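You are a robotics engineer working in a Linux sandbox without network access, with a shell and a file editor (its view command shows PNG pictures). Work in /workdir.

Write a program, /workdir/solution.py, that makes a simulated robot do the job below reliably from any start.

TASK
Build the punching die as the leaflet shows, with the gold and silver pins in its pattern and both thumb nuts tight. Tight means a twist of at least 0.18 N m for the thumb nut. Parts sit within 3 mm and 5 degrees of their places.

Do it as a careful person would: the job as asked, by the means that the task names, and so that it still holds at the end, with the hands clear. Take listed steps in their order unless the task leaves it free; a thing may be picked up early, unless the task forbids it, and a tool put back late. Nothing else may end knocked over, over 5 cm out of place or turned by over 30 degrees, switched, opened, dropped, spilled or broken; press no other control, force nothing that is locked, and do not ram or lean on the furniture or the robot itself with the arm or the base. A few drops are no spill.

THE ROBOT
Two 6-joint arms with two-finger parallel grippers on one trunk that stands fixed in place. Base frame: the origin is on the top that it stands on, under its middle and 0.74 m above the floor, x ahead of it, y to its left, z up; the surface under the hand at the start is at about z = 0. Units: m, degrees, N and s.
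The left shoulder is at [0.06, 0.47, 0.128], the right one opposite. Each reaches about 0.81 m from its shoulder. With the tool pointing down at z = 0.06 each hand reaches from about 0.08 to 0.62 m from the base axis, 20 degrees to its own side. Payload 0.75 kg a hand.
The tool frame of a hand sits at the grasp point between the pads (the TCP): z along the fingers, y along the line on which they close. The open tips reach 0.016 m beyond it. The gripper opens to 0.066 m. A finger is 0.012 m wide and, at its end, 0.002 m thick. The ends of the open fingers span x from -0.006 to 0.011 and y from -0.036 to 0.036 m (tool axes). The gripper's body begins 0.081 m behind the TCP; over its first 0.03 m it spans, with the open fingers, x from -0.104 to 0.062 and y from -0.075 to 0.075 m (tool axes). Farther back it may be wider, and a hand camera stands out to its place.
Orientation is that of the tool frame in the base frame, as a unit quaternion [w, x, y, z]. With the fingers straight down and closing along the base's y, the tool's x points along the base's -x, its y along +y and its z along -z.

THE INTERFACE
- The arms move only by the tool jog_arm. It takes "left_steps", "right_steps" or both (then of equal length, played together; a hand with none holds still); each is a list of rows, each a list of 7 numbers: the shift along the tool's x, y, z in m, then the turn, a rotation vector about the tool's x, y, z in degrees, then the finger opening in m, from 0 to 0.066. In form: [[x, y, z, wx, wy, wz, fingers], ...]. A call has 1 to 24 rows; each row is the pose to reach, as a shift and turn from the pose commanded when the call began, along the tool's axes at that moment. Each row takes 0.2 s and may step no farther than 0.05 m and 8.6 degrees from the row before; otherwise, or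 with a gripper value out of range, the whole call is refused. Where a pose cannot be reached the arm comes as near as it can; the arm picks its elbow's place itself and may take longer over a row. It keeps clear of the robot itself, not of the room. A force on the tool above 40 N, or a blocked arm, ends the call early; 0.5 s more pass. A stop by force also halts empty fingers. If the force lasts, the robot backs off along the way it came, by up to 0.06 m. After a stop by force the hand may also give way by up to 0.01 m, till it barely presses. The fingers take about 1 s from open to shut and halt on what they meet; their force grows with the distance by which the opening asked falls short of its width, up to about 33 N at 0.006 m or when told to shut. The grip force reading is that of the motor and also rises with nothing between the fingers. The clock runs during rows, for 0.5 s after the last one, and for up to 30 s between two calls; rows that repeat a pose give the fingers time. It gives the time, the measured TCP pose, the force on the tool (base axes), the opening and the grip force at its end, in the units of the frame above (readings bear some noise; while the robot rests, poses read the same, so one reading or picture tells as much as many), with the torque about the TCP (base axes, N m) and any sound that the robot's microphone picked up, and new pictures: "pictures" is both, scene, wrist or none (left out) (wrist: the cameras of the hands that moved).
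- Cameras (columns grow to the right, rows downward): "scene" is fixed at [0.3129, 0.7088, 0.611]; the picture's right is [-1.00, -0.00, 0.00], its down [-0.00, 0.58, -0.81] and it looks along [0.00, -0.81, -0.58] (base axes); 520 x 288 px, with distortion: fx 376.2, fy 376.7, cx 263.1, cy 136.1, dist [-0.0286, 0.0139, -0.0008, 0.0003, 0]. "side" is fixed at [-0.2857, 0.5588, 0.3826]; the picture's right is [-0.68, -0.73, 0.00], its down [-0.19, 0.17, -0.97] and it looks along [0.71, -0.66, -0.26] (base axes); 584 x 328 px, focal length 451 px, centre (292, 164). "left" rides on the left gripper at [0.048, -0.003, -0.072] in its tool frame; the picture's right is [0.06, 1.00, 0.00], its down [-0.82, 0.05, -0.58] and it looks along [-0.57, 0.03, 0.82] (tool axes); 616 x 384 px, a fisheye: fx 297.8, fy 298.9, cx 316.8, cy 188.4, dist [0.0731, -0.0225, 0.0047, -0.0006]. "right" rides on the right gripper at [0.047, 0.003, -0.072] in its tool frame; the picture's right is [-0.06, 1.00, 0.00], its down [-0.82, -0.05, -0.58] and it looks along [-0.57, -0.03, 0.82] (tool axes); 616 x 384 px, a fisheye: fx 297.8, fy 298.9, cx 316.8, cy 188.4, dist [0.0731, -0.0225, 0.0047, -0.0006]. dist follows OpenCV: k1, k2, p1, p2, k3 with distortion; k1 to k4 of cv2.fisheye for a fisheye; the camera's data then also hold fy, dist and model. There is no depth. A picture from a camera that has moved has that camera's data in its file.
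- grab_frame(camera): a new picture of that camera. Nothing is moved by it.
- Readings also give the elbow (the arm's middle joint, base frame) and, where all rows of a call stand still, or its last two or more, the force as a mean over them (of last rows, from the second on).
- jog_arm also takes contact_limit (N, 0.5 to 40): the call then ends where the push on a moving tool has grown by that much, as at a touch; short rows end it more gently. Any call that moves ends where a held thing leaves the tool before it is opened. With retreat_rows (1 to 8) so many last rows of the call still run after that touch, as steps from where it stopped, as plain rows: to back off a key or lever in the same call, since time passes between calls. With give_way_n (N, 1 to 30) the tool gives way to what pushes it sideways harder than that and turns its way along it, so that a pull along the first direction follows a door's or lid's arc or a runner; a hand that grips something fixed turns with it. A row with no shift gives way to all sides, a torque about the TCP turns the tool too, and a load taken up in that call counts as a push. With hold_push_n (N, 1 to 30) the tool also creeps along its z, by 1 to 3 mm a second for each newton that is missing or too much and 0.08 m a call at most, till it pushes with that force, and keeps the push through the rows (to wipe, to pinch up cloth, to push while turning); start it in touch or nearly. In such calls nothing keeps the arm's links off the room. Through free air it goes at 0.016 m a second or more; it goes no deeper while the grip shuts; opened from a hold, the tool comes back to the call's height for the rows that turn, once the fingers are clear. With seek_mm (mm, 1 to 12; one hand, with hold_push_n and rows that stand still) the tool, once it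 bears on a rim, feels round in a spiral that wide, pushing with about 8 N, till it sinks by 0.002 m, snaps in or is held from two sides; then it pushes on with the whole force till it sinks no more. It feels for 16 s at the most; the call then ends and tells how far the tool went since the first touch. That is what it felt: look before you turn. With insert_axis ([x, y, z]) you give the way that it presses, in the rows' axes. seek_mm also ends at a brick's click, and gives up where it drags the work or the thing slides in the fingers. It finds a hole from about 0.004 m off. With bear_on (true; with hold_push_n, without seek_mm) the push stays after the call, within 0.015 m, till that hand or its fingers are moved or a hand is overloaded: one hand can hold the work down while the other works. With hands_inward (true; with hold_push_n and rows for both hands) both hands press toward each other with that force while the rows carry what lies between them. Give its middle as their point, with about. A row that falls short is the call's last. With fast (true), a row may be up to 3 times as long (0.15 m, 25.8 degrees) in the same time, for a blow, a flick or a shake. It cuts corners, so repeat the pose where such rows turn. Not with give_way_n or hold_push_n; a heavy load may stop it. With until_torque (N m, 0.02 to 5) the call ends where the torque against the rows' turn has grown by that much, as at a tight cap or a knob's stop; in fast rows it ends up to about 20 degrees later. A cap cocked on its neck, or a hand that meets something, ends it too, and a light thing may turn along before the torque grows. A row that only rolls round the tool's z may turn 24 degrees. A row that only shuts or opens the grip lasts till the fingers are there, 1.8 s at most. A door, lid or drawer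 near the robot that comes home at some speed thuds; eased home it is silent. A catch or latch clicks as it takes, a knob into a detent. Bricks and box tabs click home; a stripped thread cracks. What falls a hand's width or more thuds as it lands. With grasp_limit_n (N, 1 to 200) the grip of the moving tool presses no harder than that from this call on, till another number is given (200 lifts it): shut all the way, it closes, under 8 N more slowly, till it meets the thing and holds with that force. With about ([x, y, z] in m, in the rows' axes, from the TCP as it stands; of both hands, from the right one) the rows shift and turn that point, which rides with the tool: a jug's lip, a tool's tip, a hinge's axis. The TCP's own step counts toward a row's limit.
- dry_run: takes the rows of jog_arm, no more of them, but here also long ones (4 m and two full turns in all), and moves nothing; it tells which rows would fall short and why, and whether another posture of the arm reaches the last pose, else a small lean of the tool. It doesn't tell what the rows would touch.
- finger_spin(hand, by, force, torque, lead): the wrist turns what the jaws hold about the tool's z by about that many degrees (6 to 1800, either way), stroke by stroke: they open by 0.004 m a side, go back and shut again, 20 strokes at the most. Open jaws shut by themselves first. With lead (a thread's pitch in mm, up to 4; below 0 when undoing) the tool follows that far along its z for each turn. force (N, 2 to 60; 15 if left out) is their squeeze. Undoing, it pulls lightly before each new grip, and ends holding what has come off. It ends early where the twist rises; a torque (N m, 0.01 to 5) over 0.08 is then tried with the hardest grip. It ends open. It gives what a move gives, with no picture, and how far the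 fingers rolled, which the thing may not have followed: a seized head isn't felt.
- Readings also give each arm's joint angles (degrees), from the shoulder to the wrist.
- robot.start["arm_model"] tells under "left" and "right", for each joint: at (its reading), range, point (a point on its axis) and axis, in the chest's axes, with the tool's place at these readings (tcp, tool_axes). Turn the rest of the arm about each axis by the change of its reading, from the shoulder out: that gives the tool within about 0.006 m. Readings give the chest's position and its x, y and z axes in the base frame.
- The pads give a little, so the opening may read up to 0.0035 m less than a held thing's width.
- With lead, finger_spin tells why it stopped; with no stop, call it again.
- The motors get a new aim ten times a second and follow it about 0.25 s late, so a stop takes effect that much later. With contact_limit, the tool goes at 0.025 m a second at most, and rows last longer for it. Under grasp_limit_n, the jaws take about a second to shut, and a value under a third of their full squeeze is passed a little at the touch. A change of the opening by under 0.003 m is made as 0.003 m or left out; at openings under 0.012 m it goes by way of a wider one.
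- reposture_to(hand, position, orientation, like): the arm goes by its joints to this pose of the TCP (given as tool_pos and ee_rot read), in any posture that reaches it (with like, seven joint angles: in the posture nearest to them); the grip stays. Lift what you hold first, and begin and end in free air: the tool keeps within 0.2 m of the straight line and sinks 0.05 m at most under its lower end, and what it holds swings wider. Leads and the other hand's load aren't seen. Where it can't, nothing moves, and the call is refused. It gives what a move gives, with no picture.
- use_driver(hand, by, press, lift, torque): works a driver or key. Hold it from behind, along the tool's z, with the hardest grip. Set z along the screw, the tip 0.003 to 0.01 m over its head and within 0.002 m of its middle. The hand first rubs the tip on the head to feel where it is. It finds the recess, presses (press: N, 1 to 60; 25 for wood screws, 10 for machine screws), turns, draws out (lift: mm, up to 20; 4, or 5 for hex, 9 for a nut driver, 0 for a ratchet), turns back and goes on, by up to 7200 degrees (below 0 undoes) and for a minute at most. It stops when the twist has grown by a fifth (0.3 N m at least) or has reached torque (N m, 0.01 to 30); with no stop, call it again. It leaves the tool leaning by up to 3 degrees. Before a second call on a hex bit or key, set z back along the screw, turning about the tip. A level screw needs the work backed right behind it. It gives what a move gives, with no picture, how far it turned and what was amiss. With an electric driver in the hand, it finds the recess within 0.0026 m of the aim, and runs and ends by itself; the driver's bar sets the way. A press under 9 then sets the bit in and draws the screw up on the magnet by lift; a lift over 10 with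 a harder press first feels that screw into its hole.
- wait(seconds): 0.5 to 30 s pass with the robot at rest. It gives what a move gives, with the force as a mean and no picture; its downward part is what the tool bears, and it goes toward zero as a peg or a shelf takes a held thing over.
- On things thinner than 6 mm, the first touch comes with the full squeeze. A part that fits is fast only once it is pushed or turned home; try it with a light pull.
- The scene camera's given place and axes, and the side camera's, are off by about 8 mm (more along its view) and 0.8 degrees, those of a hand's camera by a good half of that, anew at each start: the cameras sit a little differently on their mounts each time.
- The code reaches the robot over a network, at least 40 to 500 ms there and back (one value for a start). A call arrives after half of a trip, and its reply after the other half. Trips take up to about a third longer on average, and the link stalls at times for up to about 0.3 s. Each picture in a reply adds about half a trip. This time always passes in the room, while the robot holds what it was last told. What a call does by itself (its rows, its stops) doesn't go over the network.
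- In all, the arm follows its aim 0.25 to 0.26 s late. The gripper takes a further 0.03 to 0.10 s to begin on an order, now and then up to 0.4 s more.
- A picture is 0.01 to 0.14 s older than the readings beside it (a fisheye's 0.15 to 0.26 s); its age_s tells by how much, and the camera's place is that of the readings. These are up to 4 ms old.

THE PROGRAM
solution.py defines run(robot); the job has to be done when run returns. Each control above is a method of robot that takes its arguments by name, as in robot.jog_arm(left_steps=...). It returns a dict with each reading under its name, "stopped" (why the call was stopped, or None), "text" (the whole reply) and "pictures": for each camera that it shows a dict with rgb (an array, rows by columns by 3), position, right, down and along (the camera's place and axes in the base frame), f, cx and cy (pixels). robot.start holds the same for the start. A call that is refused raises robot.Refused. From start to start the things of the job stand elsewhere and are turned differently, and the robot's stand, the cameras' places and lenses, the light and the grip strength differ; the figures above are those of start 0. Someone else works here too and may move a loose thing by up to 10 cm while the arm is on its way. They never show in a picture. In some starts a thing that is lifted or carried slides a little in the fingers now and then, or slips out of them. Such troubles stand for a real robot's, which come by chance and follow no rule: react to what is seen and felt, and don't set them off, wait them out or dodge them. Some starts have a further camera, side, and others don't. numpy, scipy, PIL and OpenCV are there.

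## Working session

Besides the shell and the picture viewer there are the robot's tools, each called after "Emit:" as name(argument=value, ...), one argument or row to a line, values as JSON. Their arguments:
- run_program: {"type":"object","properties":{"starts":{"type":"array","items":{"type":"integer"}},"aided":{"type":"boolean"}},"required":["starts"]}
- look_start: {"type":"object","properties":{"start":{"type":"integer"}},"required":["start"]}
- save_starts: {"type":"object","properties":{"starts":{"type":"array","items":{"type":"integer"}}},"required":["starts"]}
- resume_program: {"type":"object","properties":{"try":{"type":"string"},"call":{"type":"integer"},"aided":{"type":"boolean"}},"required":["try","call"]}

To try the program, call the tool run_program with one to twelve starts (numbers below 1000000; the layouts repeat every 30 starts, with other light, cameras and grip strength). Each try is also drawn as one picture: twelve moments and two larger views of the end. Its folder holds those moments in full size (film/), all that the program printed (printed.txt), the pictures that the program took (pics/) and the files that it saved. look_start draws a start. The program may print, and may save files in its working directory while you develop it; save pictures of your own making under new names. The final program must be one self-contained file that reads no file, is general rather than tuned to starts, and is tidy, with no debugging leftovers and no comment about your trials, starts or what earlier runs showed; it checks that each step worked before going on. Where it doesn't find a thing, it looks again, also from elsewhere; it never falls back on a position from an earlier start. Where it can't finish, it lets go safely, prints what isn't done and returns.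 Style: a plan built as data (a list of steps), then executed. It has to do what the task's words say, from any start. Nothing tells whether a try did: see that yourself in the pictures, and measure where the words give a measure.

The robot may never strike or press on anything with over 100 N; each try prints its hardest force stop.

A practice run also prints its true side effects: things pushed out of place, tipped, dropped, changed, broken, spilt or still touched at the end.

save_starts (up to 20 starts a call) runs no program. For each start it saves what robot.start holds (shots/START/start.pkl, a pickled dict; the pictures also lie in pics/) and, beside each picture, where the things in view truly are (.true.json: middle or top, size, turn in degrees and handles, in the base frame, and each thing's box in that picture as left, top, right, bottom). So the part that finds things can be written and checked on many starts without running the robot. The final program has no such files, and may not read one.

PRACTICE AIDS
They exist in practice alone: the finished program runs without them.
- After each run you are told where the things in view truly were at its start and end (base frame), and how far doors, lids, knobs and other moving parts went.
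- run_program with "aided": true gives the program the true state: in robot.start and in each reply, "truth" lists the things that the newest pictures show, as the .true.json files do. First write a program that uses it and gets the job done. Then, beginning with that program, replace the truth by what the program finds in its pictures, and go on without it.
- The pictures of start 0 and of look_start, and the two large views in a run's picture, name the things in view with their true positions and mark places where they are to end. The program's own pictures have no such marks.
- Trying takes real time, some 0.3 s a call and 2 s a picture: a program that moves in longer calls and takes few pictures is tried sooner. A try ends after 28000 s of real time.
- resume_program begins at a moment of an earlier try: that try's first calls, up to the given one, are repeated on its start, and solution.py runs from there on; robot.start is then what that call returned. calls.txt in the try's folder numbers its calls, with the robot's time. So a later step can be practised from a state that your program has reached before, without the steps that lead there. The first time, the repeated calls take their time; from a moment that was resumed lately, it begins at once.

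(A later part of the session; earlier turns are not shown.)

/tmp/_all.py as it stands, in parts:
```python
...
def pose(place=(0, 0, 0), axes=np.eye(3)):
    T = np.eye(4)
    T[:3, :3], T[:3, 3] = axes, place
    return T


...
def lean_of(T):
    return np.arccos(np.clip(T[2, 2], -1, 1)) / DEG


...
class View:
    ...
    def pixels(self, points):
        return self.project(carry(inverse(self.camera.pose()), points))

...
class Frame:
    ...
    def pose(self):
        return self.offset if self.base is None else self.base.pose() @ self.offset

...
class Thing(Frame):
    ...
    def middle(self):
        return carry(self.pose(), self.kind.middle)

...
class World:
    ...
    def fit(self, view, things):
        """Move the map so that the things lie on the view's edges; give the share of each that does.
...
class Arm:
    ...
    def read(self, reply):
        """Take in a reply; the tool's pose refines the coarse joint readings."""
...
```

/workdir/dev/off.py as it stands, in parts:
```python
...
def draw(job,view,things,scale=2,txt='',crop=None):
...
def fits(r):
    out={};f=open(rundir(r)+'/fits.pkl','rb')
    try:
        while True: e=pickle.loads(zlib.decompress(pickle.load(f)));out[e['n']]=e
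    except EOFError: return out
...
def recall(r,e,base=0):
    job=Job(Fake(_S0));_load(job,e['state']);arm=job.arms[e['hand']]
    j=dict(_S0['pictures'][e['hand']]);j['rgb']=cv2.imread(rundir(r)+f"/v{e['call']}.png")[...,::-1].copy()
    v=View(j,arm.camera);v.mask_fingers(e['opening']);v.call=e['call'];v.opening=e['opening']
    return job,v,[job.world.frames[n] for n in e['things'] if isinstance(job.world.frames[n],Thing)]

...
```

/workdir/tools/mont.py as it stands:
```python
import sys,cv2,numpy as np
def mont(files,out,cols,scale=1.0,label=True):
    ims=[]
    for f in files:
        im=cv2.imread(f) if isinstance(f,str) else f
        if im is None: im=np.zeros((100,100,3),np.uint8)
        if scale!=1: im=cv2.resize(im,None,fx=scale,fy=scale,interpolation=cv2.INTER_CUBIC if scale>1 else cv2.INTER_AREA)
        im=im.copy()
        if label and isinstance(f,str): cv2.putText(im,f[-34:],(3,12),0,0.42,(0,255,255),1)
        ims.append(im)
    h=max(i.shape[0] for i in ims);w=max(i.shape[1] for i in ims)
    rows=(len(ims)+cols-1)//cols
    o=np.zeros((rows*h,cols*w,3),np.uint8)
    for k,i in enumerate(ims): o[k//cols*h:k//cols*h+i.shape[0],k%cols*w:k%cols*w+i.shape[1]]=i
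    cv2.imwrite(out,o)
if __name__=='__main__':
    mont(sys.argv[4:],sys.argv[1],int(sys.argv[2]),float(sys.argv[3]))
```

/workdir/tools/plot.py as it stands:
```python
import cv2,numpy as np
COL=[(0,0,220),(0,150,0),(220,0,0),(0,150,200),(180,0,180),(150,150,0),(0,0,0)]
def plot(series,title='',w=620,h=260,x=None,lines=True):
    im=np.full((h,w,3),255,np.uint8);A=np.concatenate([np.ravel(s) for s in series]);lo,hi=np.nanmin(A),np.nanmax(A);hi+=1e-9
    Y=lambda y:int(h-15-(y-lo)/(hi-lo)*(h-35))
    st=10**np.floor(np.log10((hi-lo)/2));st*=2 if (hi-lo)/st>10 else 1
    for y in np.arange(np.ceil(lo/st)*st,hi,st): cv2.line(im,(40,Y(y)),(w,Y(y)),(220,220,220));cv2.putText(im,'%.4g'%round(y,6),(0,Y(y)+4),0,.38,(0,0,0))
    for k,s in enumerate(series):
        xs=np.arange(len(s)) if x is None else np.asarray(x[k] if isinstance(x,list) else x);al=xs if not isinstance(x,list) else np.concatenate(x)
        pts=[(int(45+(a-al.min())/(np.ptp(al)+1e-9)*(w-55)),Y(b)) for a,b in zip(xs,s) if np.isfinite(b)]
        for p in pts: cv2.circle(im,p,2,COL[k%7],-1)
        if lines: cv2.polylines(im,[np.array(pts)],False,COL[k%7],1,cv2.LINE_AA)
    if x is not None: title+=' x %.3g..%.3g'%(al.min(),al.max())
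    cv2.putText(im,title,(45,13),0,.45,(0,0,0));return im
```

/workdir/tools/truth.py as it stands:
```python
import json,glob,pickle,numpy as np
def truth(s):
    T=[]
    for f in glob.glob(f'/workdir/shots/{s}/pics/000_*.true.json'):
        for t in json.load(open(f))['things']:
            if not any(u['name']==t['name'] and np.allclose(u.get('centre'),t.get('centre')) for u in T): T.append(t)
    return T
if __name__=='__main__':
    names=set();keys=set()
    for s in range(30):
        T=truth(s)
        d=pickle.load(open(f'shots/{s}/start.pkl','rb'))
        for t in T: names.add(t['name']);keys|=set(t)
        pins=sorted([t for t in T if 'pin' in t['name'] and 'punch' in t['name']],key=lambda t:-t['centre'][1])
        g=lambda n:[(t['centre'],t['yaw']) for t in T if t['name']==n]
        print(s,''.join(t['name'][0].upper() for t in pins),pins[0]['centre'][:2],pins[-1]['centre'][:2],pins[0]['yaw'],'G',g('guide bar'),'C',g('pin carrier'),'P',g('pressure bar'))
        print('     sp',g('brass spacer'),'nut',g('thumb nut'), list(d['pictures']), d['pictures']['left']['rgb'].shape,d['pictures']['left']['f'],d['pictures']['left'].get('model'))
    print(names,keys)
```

Emit:
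run_program(
  starts=[220,221,222,223,224,225,226,227,228,229],
)

```text
start 220: the program ran to its end; ended at 1054 s after 580 calls; force stops 0; side effects: none; picture: runs/043_start220/film.png
truly, at the start (base frame, m): guide bar middle [0.268, -0.259, 0.019], turned -6.0 degrees; pin carrier middle [0.257, -0.366, 0.016], turned -6.0 degrees; pressure bar middle [0.263, -0.314, 0.016], turned -6.0 degrees; long punch pin middle [0.453, 0.07, 0.032], turned -105.0 degrees; short punch pin middle [0.462, 0.105, 0.03], turned -105.0 degrees; long punch pin middle [0.444, 0.035, 0.032], turned -105.0 degrees; short punch pin middle [0.435, 0.0, 0.03], turned -105.0 degrees; short punch pin middle [0.407, -0.104, 0.03], turned -105.0 degrees; long punch pin middle [0.425, -0.035, 0.032], turned -105.0 degrees; short punch pin middle [0.398, -0.139, 0.03], turned -105.0 degrees; long punch pin middle [0.416, -0.069, 0.032], turned -105.0 degrees; brass spacer middle [0.281, 0.241, 0.021], turned -90.0 degrees; urethane buffer middle [0.341, 0.241, 0.02], turned -90.0 degrees; brass spacer middle [0.281, 0.181, 0.021], turned -90.0 degrees; urethane buffer middle [0.341, 0.181, 0.02], turned -90.0 degrees; thumb nut middle [0.401, 0.241, 0.017], turned 90.0 degrees
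truly, at the end (base frame, m): guide bar middle [0.297, -0.025, 0.03], turned 90.0 degrees; pin carrier middle [0.297, -0.025, 0.061], turned 90.0 degrees; pressure bar middle [0.263, -0.314, 0.016], turned -6.0 degrees; long punch pin middle [0.298, 0.064, 0.05], turned -118.0 degrees; short punch pin middle [0.462, 0.106, 0.03], turned -105.0 degrees; long punch pin middle [0.298, 0.013, 0.05], turned -116.0 degrees; short punch pin middle [0.435, 0.001, 0.03], turned -105.0 degrees; short punch pin middle [0.408, -0.103, 0.03], turned -105.0 degrees; long punch pin middle [0.298, -0.063, 0.05], turned -90.0 degrees; short punch pin middle [0.218, -0.089, 0.005], turned -81.0 degrees; long punch pin middle [0.297, -0.114, 0.05], turned -90.0 degrees; urethane buffer middle [0.297, 0.097, 0.047], turned -104.0 degrees; urethane buffer middle [0.297, -0.148, 0.047], turned -126.0 degrees; thumb nut middle [0.401, 0.242, 0.017], turned 90.0 degrees; thumb nut middle [0.401, 0.182, 0.017], turned 90.0 degrees; binding disc middle [0.276, 0.401, 0.026], turned -90.0 degrees
GAVE UP at 20 mount silver pin right 574

start 221: the program ran to its end; ended at 974 s after 525 calls; force stops 0; side effects: none; picture: runs/043_start221/film.png
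truly, at the start (base frame, m): guide bar middle [0.416, -0.266, 0.019], turned -1.0 degrees; pin carrier middle [0.415, -0.374, 0.016], turned -1.0 degrees; pressure bar middle [0.415, -0.321, 0.016], turned -1.0 degrees; long punch pin middle [0.41, 0.084, 0.032], turned -89.0 degrees; short punch pin middle [0.409, 0.12, 0.03], turned -89.0 degrees; long punch pin middle [0.41, 0.048, 0.032], turned -89.0 degrees; short punch pin middle [0.411, 0.012, 0.03], turned -89.0 degrees; short punch pin middle [0.412, -0.096, 0.03], turned -89.0 degrees; long punch pin middle [0.411, -0.024, 0.032], turned -89.0 degrees; short punch pin middle [0.413, -0.132, 0.03], turned -89.0 degrees; long punch pin middle [0.412, -0.06, 0.032], turned -89.0 degrees; brass spacer middle [0.178, 0.27, 0.021], turned -111.0 degrees; urethane buffer middle [0.233, 0.248, 0.02], turned -111.0 degrees; brass spacer middle [0.156, 0.214, 0.021], turned -111.0 degrees; urethane buffer middle [0.211, 0.192, 0.02], turned -111.0 degrees; thumb nut middle [0.289, 0.226, 0.017], turned 69.0 degrees
truly, at the end (base frame, m): guide bar middle [0.297, -0.025, 0.03], turned 90.0 degrees; pin carrier middle [0.297, -0.024, 0.061], turned 90.0 degrees; pressure bar middle [0.415, -0.321, 0.016], turned -1.0 degrees; long punch pin middle [0.297, 0.064, 0.05], turned -121.0 degrees; short punch pin middle [0.409, 0.121, 0.03], turned -89.0 degrees; long punch pin middle [0.297, 0.013, 0.05], turned -102.0 degrees; short punch pin middle [0.411, 0.013, 0.03], turned -89.0 degrees; short punch pin middle [0.412, -0.095, 0.03], turned -89.0 degrees; long punch pin middle [0.411, -0.023, 0.032], turned -89.0 degrees; short punch pin middle [0.412, -0.131, 0.03], turned -89.0 degrees; long punch pin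 middle [0.212, -0.169, 0.005], turned 13.0 degrees; brass spacer middle [0.297, 0.097, 0.021], turned -135.0 degrees; urethane buffer middle [0.297, 0.097, 0.047], turned -125.0 degrees; brass spacer middle [0.297, -0.147, 0.021], turned -127.0 degrees; urethane buffer middle [0.297, -0.147, 0.047], turned -158.0 degrees; thumb nut middle [0.289, 0.226, 0.017], turned 69.0 degrees
GAVE UP at 18 mount gold pin right 518

start 222: the program ran to its end; ended at 1420 s after 801 calls; force stops 0; side effects: none; picture: runs/043_start222/film.png
truly, at the start (base frame, m): guide bar middle [0.325, -0.287, 0.019], turned 3.0 degrees; pin carrier middle [0.331, -0.395, 0.016], turned 3.0 degrees; pressure bar middle [0.328, -0.342, 0.016], turned 3.0 degrees; long punch pin middle [0.419, 0.053, 0.032], turned -84.0 degrees; short punch pin middle [0.416, 0.089, 0.03], turned -84.0 degrees; long punch pin middle [0.423, 0.018, 0.032], turned -84.0 degrees; short punch pin middle [0.427, -0.018, 0.03], turned -84.0 degrees; short punch pin middle [0.439, -0.125, 0.03], turned -84.0 degrees; long punch pin middle [0.431, -0.054, 0.032], turned -84.0 degrees; short punch pin middle [0.442, -0.161, 0.03], turned -84.0 degrees; long punch pin middle [0.435, -0.09, 0.032], turned -84.0 degrees; brass spacer middle [0.258, 0.232, 0.021], turned -71.0 degrees; urethane buffer middle [0.315, 0.252, 0.02], turned -71.0 degrees; brass spacer middle [0.278, 0.176, 0.021], turned -71.0 degrees; urethane buffer middle [0.335, 0.195, 0.02], turned -71.0 degrees; thumb nut middle [0.372, 0.271, 0.017], turned 109.0 degrees
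truly, at the end (base frame, m): guide bar middle [0.297, -0.025, 0.03], turned 90.0 degrees; pin carrier middle [0.297, -0.025, 0.061], turned 90.0 degrees; pressure bar middle [0.328, -0.342, 0.016], turned 3.0 degrees; long punch pin middle [0.297, 0.063, 0.05], turned -90.0 degrees; short punch pin middle [0.297, 0.038, 0.052], turned -90.0 degrees; long punch pin middle [0.297, 0.013, 0.05], turned -91.0 degrees; short punch pin middle [0.297, -0.013, 0.052], turned -121.0 degrees; short punch pin middle [0.297, -0.038, 0.052], turned -94.0 degrees; long punch pin middle [0.297, -0.063, 0.05], turned -80.0 degrees; short punch pin middle [0.297, -0.089, 0.052], turned -59.0 degrees; long punch pin middle [0.297, -0.114, 0.05], turned -107.0 degrees; brass spacer middle [0.297, 0.098, 0.021], turned -88.0 degrees; urethane buffer middle [0.297, 0.097, 0.047], turned -91.0 degrees; brass spacer middle [0.297, -0.147, 0.021], turned 39.0 degrees; urethane buffer middle [0.297, -0.148, 0.047], turned -134.0 degrees; thumb nut middle [0.372, 0.271, 0.017], turned 109.0 degrees
all steps done 801 1419.5

start 223: the program ran to its end; ended at 1065 s after 598 calls; force stops 0; side effects: none; picture: runs/043_start223/film.png
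truly, at the start (base frame, m): guide bar middle [0.37, -0.265, 0.019], turned -6.0 degrees; pin carrier middle [0.358, -0.373, 0.016], turned -6.0 degrees; pressure bar middle [0.364, -0.32, 0.016], turned -6.0 degrees; long punch pin middle [0.475, 0.042, 0.032], turned -112.0 degrees; short punch pin middle [0.489, 0.075, 0.03], turned -112.0 degrees; long punch pin middle [0.462, 0.008, 0.032], turned -112.0 degrees; short punch pin middle [0.449, -0.025, 0.03], turned -112.0 degrees; short punch pin middle [0.409, -0.126, 0.03], turned -112.0 degrees; long punch pin middle [0.435, -0.059, 0.032], turned -112.0 degrees; short punch pin middle [0.395, -0.159, 0.03], turned -112.0 degrees; long punch pin middle [0.422, -0.092, 0.032], turned -112.0 degrees; brass spacer middle [0.343, 0.247, 0.021], turned -100.0 degrees; urethane buffer middle [0.402, 0.236, 0.02], turned -100.0 degrees; brass spacer middle [0.333, 0.188, 0.021], turned -100.0 degrees; urethane buffer middle [0.392, 0.177, 0.02], turned -100.0 degrees; thumb nut middle [0.461, 0.226, 0.017], turned 80.0 degrees
truly, at the end (base frame, m): guide bar middle [0.297, -0.025, 0.03], turned 90.0 degrees; pin carrier middle [0.298, -0.025, 0.061], turned 90.0 degrees; pressure bar middle [0.364, -0.32, 0.016], turned -6.0 degrees; long punch pin middle [0.297, 0.064, 0.05], turned -150.0 degrees; short punch pin middle [0.298, 0.039, 0.052], turned -135.0 degrees; long punch pin middle [0.297, 0.013, 0.05], turned -120.0 degrees; short punch pin middle [0.297, -0.012, 0.052], turned -134.0 degrees; short punch pin middle [0.297, -0.037, 0.052], turned -66.0 degrees; long punch pin middle [0.297, -0.063, 0.05], turned -106.0 degrees; short punch pin middle [0.297, -0.088, 0.052], turned -90.0 degrees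; long punch pin middle [0.297, -0.114, 0.05], turned -95.0 degrees; brass spacer middle [0.298, 0.097, 0.021], turned -120.0 degrees; urethane buffer middle [0.297, 0.097, 0.047], turned -128.0 degrees; brass spacer middle [0.297, -0.147, 0.021], turned -134.0 degrees; urethane buffer middle [0.298, -0.147, 0.047], turned -162.0 degrees; thumb nut middle [0.462, 0.226, 0.017], turned 80.0 degrees
all steps done 598 1064.6

start 224: the program ran to its end; ended at 1601 s after 749 calls; force stops 0; side effects: none; picture: runs/043_start224/film.png
truly, at the start (base frame, m): guide bar middle [0.365, -0.26, 0.019], turned -4.0 degrees; pin carrier middle [0.357, -0.368, 0.016], turned -4.0 degrees; pressure bar middle [0.361, -0.315, 0.016], turned -4.0 degrees; long punch pin middle [0.402, 0.08, 0.032], turned -76.0 degrees; short punch pin middle [0.393, 0.115, 0.03], turned -76.0 degrees; long punch pin middle [0.411, 0.045, 0.032], turned -76.0 degrees; short punch pin middle [0.42, 0.01, 0.03], turned -76.0 degrees; short punch pin middle [0.447, -0.094, 0.03], turned -76.0 degrees; long punch pin middle [0.429, -0.024, 0.032], turned -76.0 degrees; short punch pin middle [0.456, -0.129, 0.03], turned -76.0 degrees; long punch pin middle [0.438, -0.059, 0.032], turned -76.0 degrees; brass spacer middle [0.283, 0.246, 0.021], turned -67.0 degrees; urethane buffer middle [0.338, 0.269, 0.02], turned -67.0 degrees; brass spacer middle [0.306, 0.19, 0.021], turned -67.0 degrees; urethane buffer middle [0.362, 0.214, 0.02], turned -67.0 degrees; thumb nut middle [0.393, 0.292, 0.017], turned 113.0 degrees
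truly, at the end (base frame, m): guide bar middle [0.297, -0.025, 0.03], turned 90.0 degrees; pin carrier middle [0.297, -0.024, 0.061], turned 90.0 degrees; pressure bar middle [0.361, -0.315, 0.016], turned -4.0 degrees; long punch pin middle [0.298, 0.065, 0.05], turned -90.0 degrees; short punch pin middle [0.22, 0.042, 0.005], turned -98.0 degrees; long punch pin middle [0.298, 0.014, 0.05], turned -91.0 degrees; short punch pin middle [0.418, 0.014, 0.03], turned -75.0 degrees; short punch pin middle [0.298, -0.037, 0.052], turned -119.0 degrees; long punch pin middle [0.298, -0.062, 0.05], turned -61.0 degrees; short punch pin middle [0.298, -0.088, 0.052], turned -60.0 degrees; long punch pin middle [0.298, -0.113, 0.05], turned -60.0 degrees; brass spacer middle [0.297, 0.097, 0.021], turned -73.0 degrees; urethane buffer middle [0.297, 0.097, 0.047], turned -92.0 degrees; brass spacer middle [0.297, -0.147, 0.021], turned -83.0 degrees; urethane buffer middle [0.297, -0.147, 0.047], turned -131.0 degrees; thumb nut middle [0.394, 0.293, 0.017], turned 113.0 degrees
GAVE UP at 22 mount silver pin left 743

start 225: the program ran to its end; ended at 1350 s after 756 calls; force stops 0; side effects: none; picture: runs/043_start225/film.png
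truly, at the start (base frame, m): guide bar middle [0.313, -0.273, 0.019], turned 19.0 degrees; pin carrier middle [0.349, -0.375, 0.016], turned 19.0 degrees; pressure bar middle [0.332, -0.325, 0.016], turned 19.0 degrees; long punch pin middle [0.443, 0.053, 0.032], turned -86.0 degrees; short punch pin middle [0.441, 0.089, 0.03], turned -86.0 degrees; long punch pin middle [0.446, 0.017, 0.032], turned -86.0 degrees; short punch pin middle [0.449, -0.019, 0.03], turned -86.0 degrees; short punch pin middle [0.456, -0.127, 0.03], turned -86.0 degrees; long punch pin middle [0.451, -0.055, 0.032], turned -86.0 degrees; short punch pin middle [0.459, -0.163, 0.03], turned -86.0 degrees; long punch pin middle [0.454, -0.091, 0.032], turned -86.0 degrees; brass spacer middle [0.305, 0.29, 0.021], turned -96.0 degrees; urethane buffer middle [0.364, 0.284, 0.02], turned -96.0 degrees; brass spacer middle [0.299, 0.231, 0.021], turned -96.0 degrees; urethane buffer middle [0.358, 0.225, 0.02], turned -96.0 degrees; thumb nut middle [0.424, 0.278, 0.017], turned 84.0 degrees
truly, at the end (base frame, m): guide bar middle [0.297, -0.025, 0.03], turned 90.0 degrees; pin carrier middle [0.297, -0.025, 0.061], turned 90.0 degrees; pressure bar middle [0.332, -0.325, 0.016], turned 19.0 degrees; long punch pin middle [0.297, 0.064, 0.05], turned -90.0 degrees; short punch pin middle [0.297, 0.039, 0.052], turned -105.0 degrees; long punch pin middle [0.297, 0.013, 0.05], turned -93.0 degrees; short punch pin middle [0.297, -0.013, 0.052], turned -116.0 degrees; short punch pin middle [0.297, -0.038, 0.052], turned -90.0 degrees; long punch pin middle [0.297, -0.063, 0.05], turned -75.0 degrees; short punch pin middle [0.297, -0.088, 0.052], turned -101.0 degrees; long punch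 pin middle [0.297, -0.114, 0.05], turned -60.0 degrees; brass spacer middle [0.297, 0.097, 0.021], turned -121.0 degrees; urethane buffer middle [0.297, 0.097, 0.047], turned -128.0 degrees; brass spacer middle [0.297, -0.147, 0.021], turned -149.0 degrees; urethane buffer middle [0.297, -0.147, 0.047], turned -167.0 degrees; thumb nut middle [0.424, 0.278, 0.017], turned 84.0 degrees
all steps done 756 1349.3

start 226: the program ran to its end; ended at 322 s after 163 calls; force stops 0; side effects: none; picture: runs/043_start226/film.png
truly, at the start (base frame, m): guide bar middle [0.314, -0.264, 0.019], turned 17.0 degrees; pin carrier middle [0.345, -0.367, 0.016], turned 17.0 degrees; pressure bar middle [0.329, -0.317, 0.016], turned 17.0 degrees; long punch pin middle [0.43, 0.053, 0.032], turned -95.0 degrees; short punch pin middle [0.433, 0.089, 0.03], turned -95.0 degrees; long punch pin middle [0.427, 0.018, 0.032], turned -95.0 degrees; short punch pin middle [0.424, -0.018, 0.03], turned -95.0 degrees; short punch pin middle [0.414, -0.126, 0.03], turned -95.0 degrees; long punch pin middle [0.42, -0.054, 0.032], turned -95.0 degrees; short punch pin middle [0.41, -0.162, 0.03], turned -95.0 degrees; long punch pin middle [0.417, -0.09, 0.032], turned -95.0 degrees; brass spacer middle [0.306, 0.262, 0.021], turned -97.0 degrees; urethane buffer middle [0.366, 0.254, 0.02], turned -97.0 degrees; brass spacer middle [0.298, 0.202, 0.021], turned -97.0 degrees; urethane buffer middle [0.358, 0.194, 0.02], turned -97.0 degrees; thumb nut middle [0.425, 0.246, 0.017], turned 83.0 degrees
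truly, at the end (base frame, m): guide bar middle [0.314, -0.264, 0.019], turned 17.0 degrees; pin carrier middle [0.345, -0.367, 0.016], turned 17.0 degrees; pressure bar middle [0.329, -0.317, 0.016], turned 17.0 degrees; long punch pin middle [0.431, 0.053, 0.032], turned -96.0 degrees; short punch pin middle [0.435, 0.088, 0.03], turned -95.0 degrees; long punch pin middle [0.428, 0.017, 0.032], turned -96.0 degrees; short punch pin middle [0.424, -0.019, 0.03], turned -96.0 degrees; short punch pin middle [0.414, -0.127, 0.03], turned -96.0 degrees; long punch pin middle [0.421, -0.055, 0.032], turned -96.0 degrees; short punch pin middle [0.411, -0.162, 0.03], turned -96.0 degrees; long punch pin middle [0.417, -0.091, 0.032], turned -96.0 degrees; brass spacer middle [0.297, 0.097, 0.021], turned -120.0 degrees; urethane buffer middle [0.365, 0.254, 0.02], turned -97.0 degrees; brass spacer middle [0.306, 0.195, 0.019], turned -99.0 degrees; urethane buffer middle [0.358, 0.195, 0.02], turned -97.0 degrees; thumb nut middle [0.425, 0.246, 0.017], turned 83.0 degrees
GAVE UP at 11 mount spacer right 157

start 227: the program ran to its end; ended at 838 s after 457 calls; force stops 0; side effects: none; picture: runs/043_start227/film.png
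truly, at the start (base frame, m): guide bar middle [0.378, -0.261, 0.019], turned -27.0 degrees; pin carrier middle [0.329, -0.358, 0.016], turned -27.0 degrees; pressure bar middle [0.353, -0.31, 0.016], turned -27.0 degrees; long punch pin middle [0.417, 0.077, 0.032], turned -99.0 degrees; short punch pin middle [0.423, 0.113, 0.03], turned -99.0 degrees; long punch pin middle [0.411, 0.042, 0.032], turned -99.0 degrees; short punch pin middle [0.405, 0.006, 0.03], turned -99.0 degrees; short punch pin middle [0.388, -0.1, 0.03], turned -99.0 degrees; long punch pin middle [0.4, -0.029, 0.032], turned -99.0 degrees; short punch pin middle [0.382, -0.136, 0.03], turned -99.0 degrees; long punch pin middle [0.394, -0.065, 0.032], turned -99.0 degrees; brass spacer middle [0.281, 0.287, 0.021], turned -105.0 degrees; urethane buffer middle [0.339, 0.271, 0.02], turned -105.0 degrees; brass spacer middle [0.265, 0.229, 0.021], turned -105.0 degrees; urethane buffer middle [0.323, 0.213, 0.02], turned -105.0 degrees; thumb nut middle [0.397, 0.256, 0.017], turned 75.0 degrees
truly, at the end (base frame, m): guide bar middle [0.297, -0.025, 0.03], turned 90.0 degrees; pin carrier middle [0.297, -0.024, 0.061], turned 90.0 degrees; pressure bar middle [0.353, -0.31, 0.016], turned -27.0 degrees; long punch pin middle [0.297, 0.065, 0.05], turned -89.0 degrees; short punch pin middle [0.423, 0.113, 0.03], turned -99.0 degrees; long punch pin middle [0.297, 0.013, 0.05], turned -106.0 degrees; short punch pin middle [0.405, 0.006, 0.03], turned -99.0 degrees; short punch pin middle [0.388, -0.1, 0.03], turned -99.0 degrees; long punch pin middle [0.4, -0.029, 0.032], turned -99.0 degrees; short punch pin middle [0.382, -0.136, 0.03], turned -99.0 degrees; long punch pin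 middle [0.246, -0.123, 0.005], turned -18.0 degrees; brass spacer middle [0.297, 0.097, 0.021], turned -121.0 degrees; urethane buffer middle [0.297, 0.097, 0.047], turned -121.0 degrees; brass spacer middle [0.297, -0.147, 0.021], turned -150.0 degrees; urethane buffer middle [0.297, -0.147, 0.047], turned -174.0 degrees; thumb nut middle [0.397, 0.256, 0.017], turned 75.0 degrees
GAVE UP at 18 mount gold pin right 452

start 228: the program ran to its end; ended at 1319 s after 751 calls; force stops 0; side effects: none; picture: runs/043_start228/film.png
truly, at the start (base frame, m): guide bar middle [0.305, -0.259, 0.019], turned -14.0 degrees; pin carrier middle [0.279, -0.364, 0.016], turned -14.0 degrees; pressure bar middle [0.292, -0.312, 0.016], turned -14.0 degrees; long punch pin middle [0.437, 0.071, 0.032], turned -87.0 degrees; short punch pin middle [0.435, 0.107, 0.03], turned -87.0 degrees; long punch pin middle [0.438, 0.035, 0.032], turned -87.0 degrees; short punch pin middle [0.44, -0.001, 0.03], turned -87.0 degrees; short punch pin middle [0.445, -0.109, 0.03], turned -87.0 degrees; long punch pin middle [0.442, -0.037, 0.032], turned -87.0 degrees; short punch pin middle [0.446, -0.145, 0.03], turned -87.0 degrees; long punch pin middle [0.443, -0.073, 0.032], turned -87.0 degrees; brass spacer middle [0.246, 0.282, 0.021], turned -100.0 degrees; urethane buffer middle [0.305, 0.271, 0.02], turned -100.0 degrees; brass spacer middle [0.236, 0.223, 0.021], turned -100.0 degrees; urethane buffer middle [0.295, 0.212, 0.02], turned -100.0 degrees; thumb nut middle [0.364, 0.261, 0.017], turned 80.0 degrees
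truly, at the end (base frame, m): guide bar middle [0.297, -0.025, 0.03], turned 90.0 degrees; pin carrier middle [0.297, -0.025, 0.061], turned 90.0 degrees; pressure bar middle [0.292, -0.312, 0.016], turned -14.0 degrees; long punch pin middle [0.297, 0.065, 0.05], turned -106.0 degrees; short punch pin middle [0.297, 0.039, 0.052], turned -120.0 degrees; long punch pin middle [0.297, 0.014, 0.05], turned -105.0 degrees; short punch pin middle [0.252, -0.018, 0.015], turned -97.0 degrees; short punch pin middle [0.297, -0.037, 0.052], turned -75.0 degrees; long punch pin middle [0.297, -0.062, 0.05], turned -89.0 degrees; short punch pin middle [0.297, -0.088, 0.052], turned -53.0 degrees; long punch pin middle [0.297, -0.113, 0.05], turned -75.0 degrees; brass spacer middle [0.296, 0.097, 0.021], turned -133.0 degrees; urethane buffer middle [0.297, 0.097, 0.047], turned -134.0 degrees; brass spacer middle [0.297, -0.147, 0.021], turned -133.0 degrees; urethane buffer middle [0.297, -0.147, 0.047], turned -165.0 degrees; thumb nut middle [0.364, 0.26, 0.017], turned 80.0 degrees
GAVE UP at 23 mount silver pin left 746

start 229: the program ran to its end; ended at 1056 s after 645 calls; force stops 0; side effects: none; picture: runs/043_start229/film.png
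truly, at the start (base frame, m): guide bar middle [0.363, -0.242, 0.019], turned 12.0 degrees; pin carrier middle [0.384, -0.347, 0.016], turned 12.0 degrees; pressure bar middle [0.374, -0.296, 0.016], turned 12.0 degrees; long punch pin middle [0.388, 0.062, 0.032], turned -74.0 degrees; short punch pin middle [0.378, 0.096, 0.03], turned -74.0 degrees; long punch pin middle [0.397, 0.027, 0.032], turned -74.0 degrees; short punch pin middle [0.407, -0.007, 0.03], turned -74.0 degrees; short punch pin middle [0.437, -0.111, 0.03], turned -74.0 degrees; long punch pin middle [0.417, -0.042, 0.032], turned -74.0 degrees; short punch pin middle [0.447, -0.146, 0.03], turned -74.0 degrees; long punch pin middle [0.427, -0.077, 0.032], turned -74.0 degrees; brass spacer middle [0.282, 0.251, 0.021], turned -89.0 degrees; urethane buffer middle [0.342, 0.252, 0.02], turned -89.0 degrees; brass spacer middle [0.283, 0.191, 0.021], turned -89.0 degrees; urethane buffer middle [0.343, 0.192, 0.02], turned -89.0 degrees; thumb nut middle [0.402, 0.254, 0.017], turned 91.0 degrees
truly, at the end (base frame, m): guide bar middle [0.297, -0.025, 0.03], turned 90.0 degrees; pin carrier middle [0.297, -0.024, 0.061], turned 90.0 degrees; pressure bar middle [0.374, -0.296, 0.016], turned 12.0 degrees; long punch pin middle [0.297, 0.064, 0.05], turned -90.0 degrees; short punch pin middle [0.297, 0.039, 0.052], turned -105.0 degrees; long punch pin middle [0.297, 0.014, 0.05], turned -90.0 degrees; short punch pin middle [0.298, -0.012, 0.052], turned -90.0 degrees; short punch pin middle [0.298, -0.037, 0.052], turned -45.0 degrees; long punch pin middle [0.297, -0.062, 0.05], turned -61.0 degrees; short punch pin middle [0.297, -0.088, 0.052], turned -32.0 degrees; long punch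 pin middle [0.298, -0.113, 0.05], turned 168.0 degrees; urethane buffer middle [0.297, 0.097, 0.047], turned -127.0 degrees; brass spacer middle [0.297, -0.146, 0.021], turned -112.0 degrees; urethane buffer middle [0.297, -0.146, 0.047], turned -120.0 degrees; thumb nut middle [0.402, 0.254, 0.017], turned 91.0 degrees; thumb nut middle [0.403, 0.194, 0.017], turned 91.0 degrees
all steps done 645 1055.8
```

```bash
cd /workdir; for s in 220 221 222 223 224 225 226 227 228 229; do echo == $s; grep "DROP\|found again\|TROUBLE\|makeshift" runs/043_start$s/log.txt | grep -v "practice drop" | sed -E 's/\.[0-9]+//g; s/ +/ /g' | cut -c1-90 | tail -14; done
```

```text
== 220
[527] pick silver pin right makeshift 11 [ 68. 22. 102. 7. 60. -117.] 23
[530] TROUBLE the silver pin is not where it was
[538] found again silver pin [ 236 -85 3 120 2 -131. ]
[538] pick silver pin right makeshift 7 [ 68. 21. 103. 6. 58. -116.] 25
[541] TROUBLE the silver pin is not where it was
[549] found again silver pin [ 236 -88 2 117 0 -132]
[549] pick silver pin right makeshift 11 [ 68. 22. 102. 7. 60. -117.] 24
[552] TROUBLE the silver pin is not where it was
[560] found again silver pin [ 236 -88 3 118 0 -133]
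[560] pick silver pin right makeshift 11 [ 68. 22. 102. 7. 60. -117.] 24
[563] TROUBLE the silver pin is not where it was
[571] found again silver pin [ 236 -89 2 117 0 -133]
[571] pick silver pin right makeshift 11 [ 68. 22. 102. 7. 60. -117.] 23
[574] TROUBLE the silver pin is not where it was
== 221
[465] pick gold pin right makeshift 15 [ 65. 18. 108. 2. 58. 26.] 4
[467] TROUBLE the gold pin is not where it was
[475] found again gold pin [ 249 -100 2 101 32 -111]
[475] pick gold pin right makeshift 14 [ 65. 18. 108. 1. 57. 27.] 4
[477] TROUBLE the gold pin is not where it was
[485] found again gold pin [ 249 -100 3 100 32 -112]
[485] pick gold pin right makeshift 15 [ 65. 18. 107. 2. 58. 26.] 4
[487] TROUBLE the gold pin is not where it was
[495] found again gold pin [ 249 -100 3 101 32 -112]
[495] pick gold pin right makeshift 15 [ 65. 18. 108. 2. 58. 26.] 4
[497] TROUBLE the gold pin is not where it was
[505] found again gold pin [ 250 -102 2 102 30 -114]
[505] pick gold pin right makeshift 15 [ 65. 19. 107. 2. 58. 29.] 4
[518] TROUBLE the right arm stopped early (stopped in row 24 (right hand): the held thing 
== 222
[447] found again gold pin [ 246 -101 0. 0. -0. -0]
[490] DROP gold pin down 75 [231 -60 93]
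[500] found again gold pin [243 -55 0. 0. -0. 0]
[579] DROP silver pin down 71 [230 -33 85]
[589] found again silver pin [330 186 10. 0. 0. -1]
[592] TROUBLE the silver pin is not where it was
[610] found again silver pin [321 59 18. 0. -0. 0]
[614] TROUBLE the silver pin is not where it was
[640] found again silver pin [313 140 0. -0. -0. 2]
[644] TROUBLE the silver pin is not where it was
[660] found again silver pin [336 27 0. -0. -0. 3 ]
[664] TROUBLE the silver pin is not where it was
[674] found again silver pin [ 250 -34 2 -114 5 131]
[674] pick silver pin right makeshift 8 [66. 30. 88. 11. 66. 68.] 12
== 223
[148] DROP guide bar rise 73 [ 371 -260 94]
[156] found again guide bar [ 373 -261 11 -0 0 173]
[210] DROP buffer rise 65 [404 238 85]
[256] DROP buffer down 53 [209 -2 49 ]
[268] found again buffer [210 -3 0. 0. 0. 0]
[489] DROP silver pin down 72 [233 -37 83]
[499] found again silver pin [248 -40 -0. 0. -0. 0]
== 224
[656] found again silver pin [314 139 -0. 0. -0. -0]
[660] TROUBLE the silver pin is not where it was
[676] found again silver pin [ 242 41 3 -118 -1 134]
[676] pick silver pin left makeshift 14 [-70. 29. 88. -4. 67. 113.] 22
[679] TROUBLE the silver pin is not where it was
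[704] found again silver pin [ 243 40 1 116 -0 -135]
[704] pick silver pin left makeshift 11 [-69. 29. 89. -6. 65. 115.] 19
[709] TROUBLE the silver pin is not where it was
[729] found again silver pin [ 242 41 3 -117 -1 134]
[729] pick silver pin left makeshift 14 [-70. 29. 88. -5. 67. 114.] 22
[732] TROUBLE the silver pin is not where it was
[740] found again silver pin [ 243 41 3 -118 -1 133]
[740] pick silver pin left makeshift 14 [-70. 30. 88. -4. 67. 113.] 22
[743] TROUBLE the silver pin is not where it was
== 225
[521] DROP silver pin down 73 [231 -35 84]
[531] found again silver pin [245 -36 0. 0. -0. 0]
[619] DROP silver pin down 81 [229 -12 97]
[631] found again silver pin [ 251 -15 3 116 -0 -136]
[631] pick silver pin left makeshift 10 [-70. 39. 71. -8. 72. -69.] 15
[636] TROUBLE the silver pin is not where it was
[646] found again silver pin [ 251 -14 2 -117 1 136]
[646] pick silver pin left makeshift 11 [-70. 39. 71. -7. 71. -69.] 13
[651] TROUBLE the silver pin is not where it was
[661] found again silver pin [ 251 -14 3 -118 1 135]
[661] pick silver pin left makeshift 11 [-70. 39. 72. -6. 70. -69.] 15
[695] TROUBLE the left arm stopped early (stopped in row 6 (left hand): the held thing lef
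[705] found again silver pin [ 233. 198 4 -110 16 123]
[705] pick silver pin left makeshift 5 [-60. 6. 126. -4. 52. -42.] 10
== 226
[91] DROP spacer rise 70 [297 204 86]
[99] TROUBLE the spacer is not where it was
[107] found again spacer [300 201 20 11 37 -43]
[116] TROUBLE the fingers missed the spacer
[129] TROUBLE the fingers missed the spacer
[143] TROUBLE the fingers missed the spacer
[157] TROUBLE the fingers missed the spacer
== 227
[235] found again buffer [205 -1 -0. 0. 0. 0]
[319] DROP gold pin down 69 [231 60 80]
[329] found again gold pin [243 56 -0. -0. 0. 0]
[404] DROP gold pin down 72 [ 229 -116 84]
[414] found again gold pin [ 242 -100 0 62 65 -70]
[414] TROUBLE the left hand cannot get at the gold pin
[422] found again gold pin [ 242 -100 0 62 66 -70 ]
[422] TROUBLE the left hand cannot get at the gold pin
[430] found again gold pin [ 319 -137 18. 0. 0. -4]
[432] TROUBLE the gold pin is not where it was
[444] found again gold pin [ 242 -100 1 62 66 -70]
[444] TROUBLE the left hand cannot get at the gold pin
[452] found again gold pin [ 243 -100. 0 62 66 -70]
[452] TROUBLE the left hand cannot get at the gold pin
== 228
[201] found again guide bar [ 303 -259 11 -0 -1 165]
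[324] DROP buffer down 83 [ 295 -148 93]
[522] TROUBLE the right arm stopped early (stopped in row 7 (right hand): the held thing l
[649] DROP silver pin down 79 [229 -13 96]
[663] found again silver pin [ 332 -164 -0. -0. -0. 0]
[665] TROUBLE the silver pin is not where it was
[684] found again silver pin [ 332 -107 -0. 0. 0. -0]
[686] TROUBLE the silver pin is not where it was
[700] found again silver pin [ 339 -124 5 65 67 -73]
[700] TROUBLE the right hand cannot get at the silver pin
[718] found again silver pin [ 332 -107 -0. 0. -0. -2]
[720] TROUBLE the silver pin is not where it was
[742] found again silver pin [ 315 -214 0. -0. 0. 3]
[746] TROUBLE the silver pin is not where it was
== 229
[90] DROP spacer down 54 [210 -1 48]
[102] found again spacer [212 -4 -0. -0. 0. 0]
[140] DROP guide bar lift 28 [ 358 -243 28]
[148] found again guide bar [ 360 -243 11 -0 -0 11]
[206] DROP buffer rise 103 [339 252 111]
[266] DROP buffer rise 56 [212 2 71]
[277] found again buffer [215 -1 0. -0. 0. -0]
[429] DROP gold pin down 73 [ 230 -114 86]
[439] found again gold pin [ 253 -103 1 105 23 -119]
[439] pick gold pin right makeshift 15 [ 65. 20. 105. 3. 59. 33.] 4
```

```bash
cd /workdir && cat > dev/sh.py <<'E'
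"""sh.py 'RUN/START:call,call' ... : best fit of each call drawn"""
exec(open('/workdir/dev/off.py').read())
ims=[]
for a in sys.argv[1:]:
    r,cs=a.split(':');F=fits(r)
    for c in map(int,cs.split(',')):
        best=None
        for e in [e for e in F.values() if e['call']==c]:
            job,v,th=recall(r,e);sh=job.world.fit(v,th)
            if best is None or sh[0]>best[0][0]: best=sh,job,v,th
        if best is None: continue
        sh,job,v,th=best;t=th[0];print(r,c,t.kind,sh.round(2),t.middle().round(1),'lean %.0f'%lean_of(t.pose()))
        m=np.clip(v.pixels(t.middle()),(110,80),(506,304))
        ims.append(draw(job,v,th,2,f'{r} c{c} {sh[0]:.2f}',(m[0]-110,m[1]-80,m[0]+110,m[1]+80)) if not os.environ.get('FULL') else draw(job,v,th,.75,f'{r} c{c} {sh[0]:.2f}'))
mont(ims,'/workdir/v/m1.png',4)
E
python3 dev/sh.py 43/220:538,541,549,552 43/221:465,467,505,507 43/224:676,679 43/225:634,636
```

```text
43/220 538 silver pin [0.74] [213.5 -86.3   5.3] lean 85
43/220 541 silver pin [0.51] [213.7 -87.6   5.2] lean 86
43/220 549 silver pin [0.79] [212.7 -89.3   5.5] lean 83
43/220 552 silver pin [0.53] [213.1 -88.    3.6] lean 85
43/221 465 gold pin [0.7] [ 228.6 -115.5    5.6] lean 84
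43/221 467 gold pin [0.52] [ 230.6 -114.2    0.2] lean 86
43/221 505 gold pin [0.88] [ 229.1 -115.8    5.2] lean 84
43/221 507 gold pin [0.56] [ 230.9 -114.9    0.4] lean 86
43/224 676 silver pin [0.68] [219.5  41.8   6.6] lean 83
43/224 679 silver pin [0.55] [220.3  40.9   6.3] lean 86
43/225 636 silver pin [0.52] [227.4 -14.7   5.7] lean 83
```

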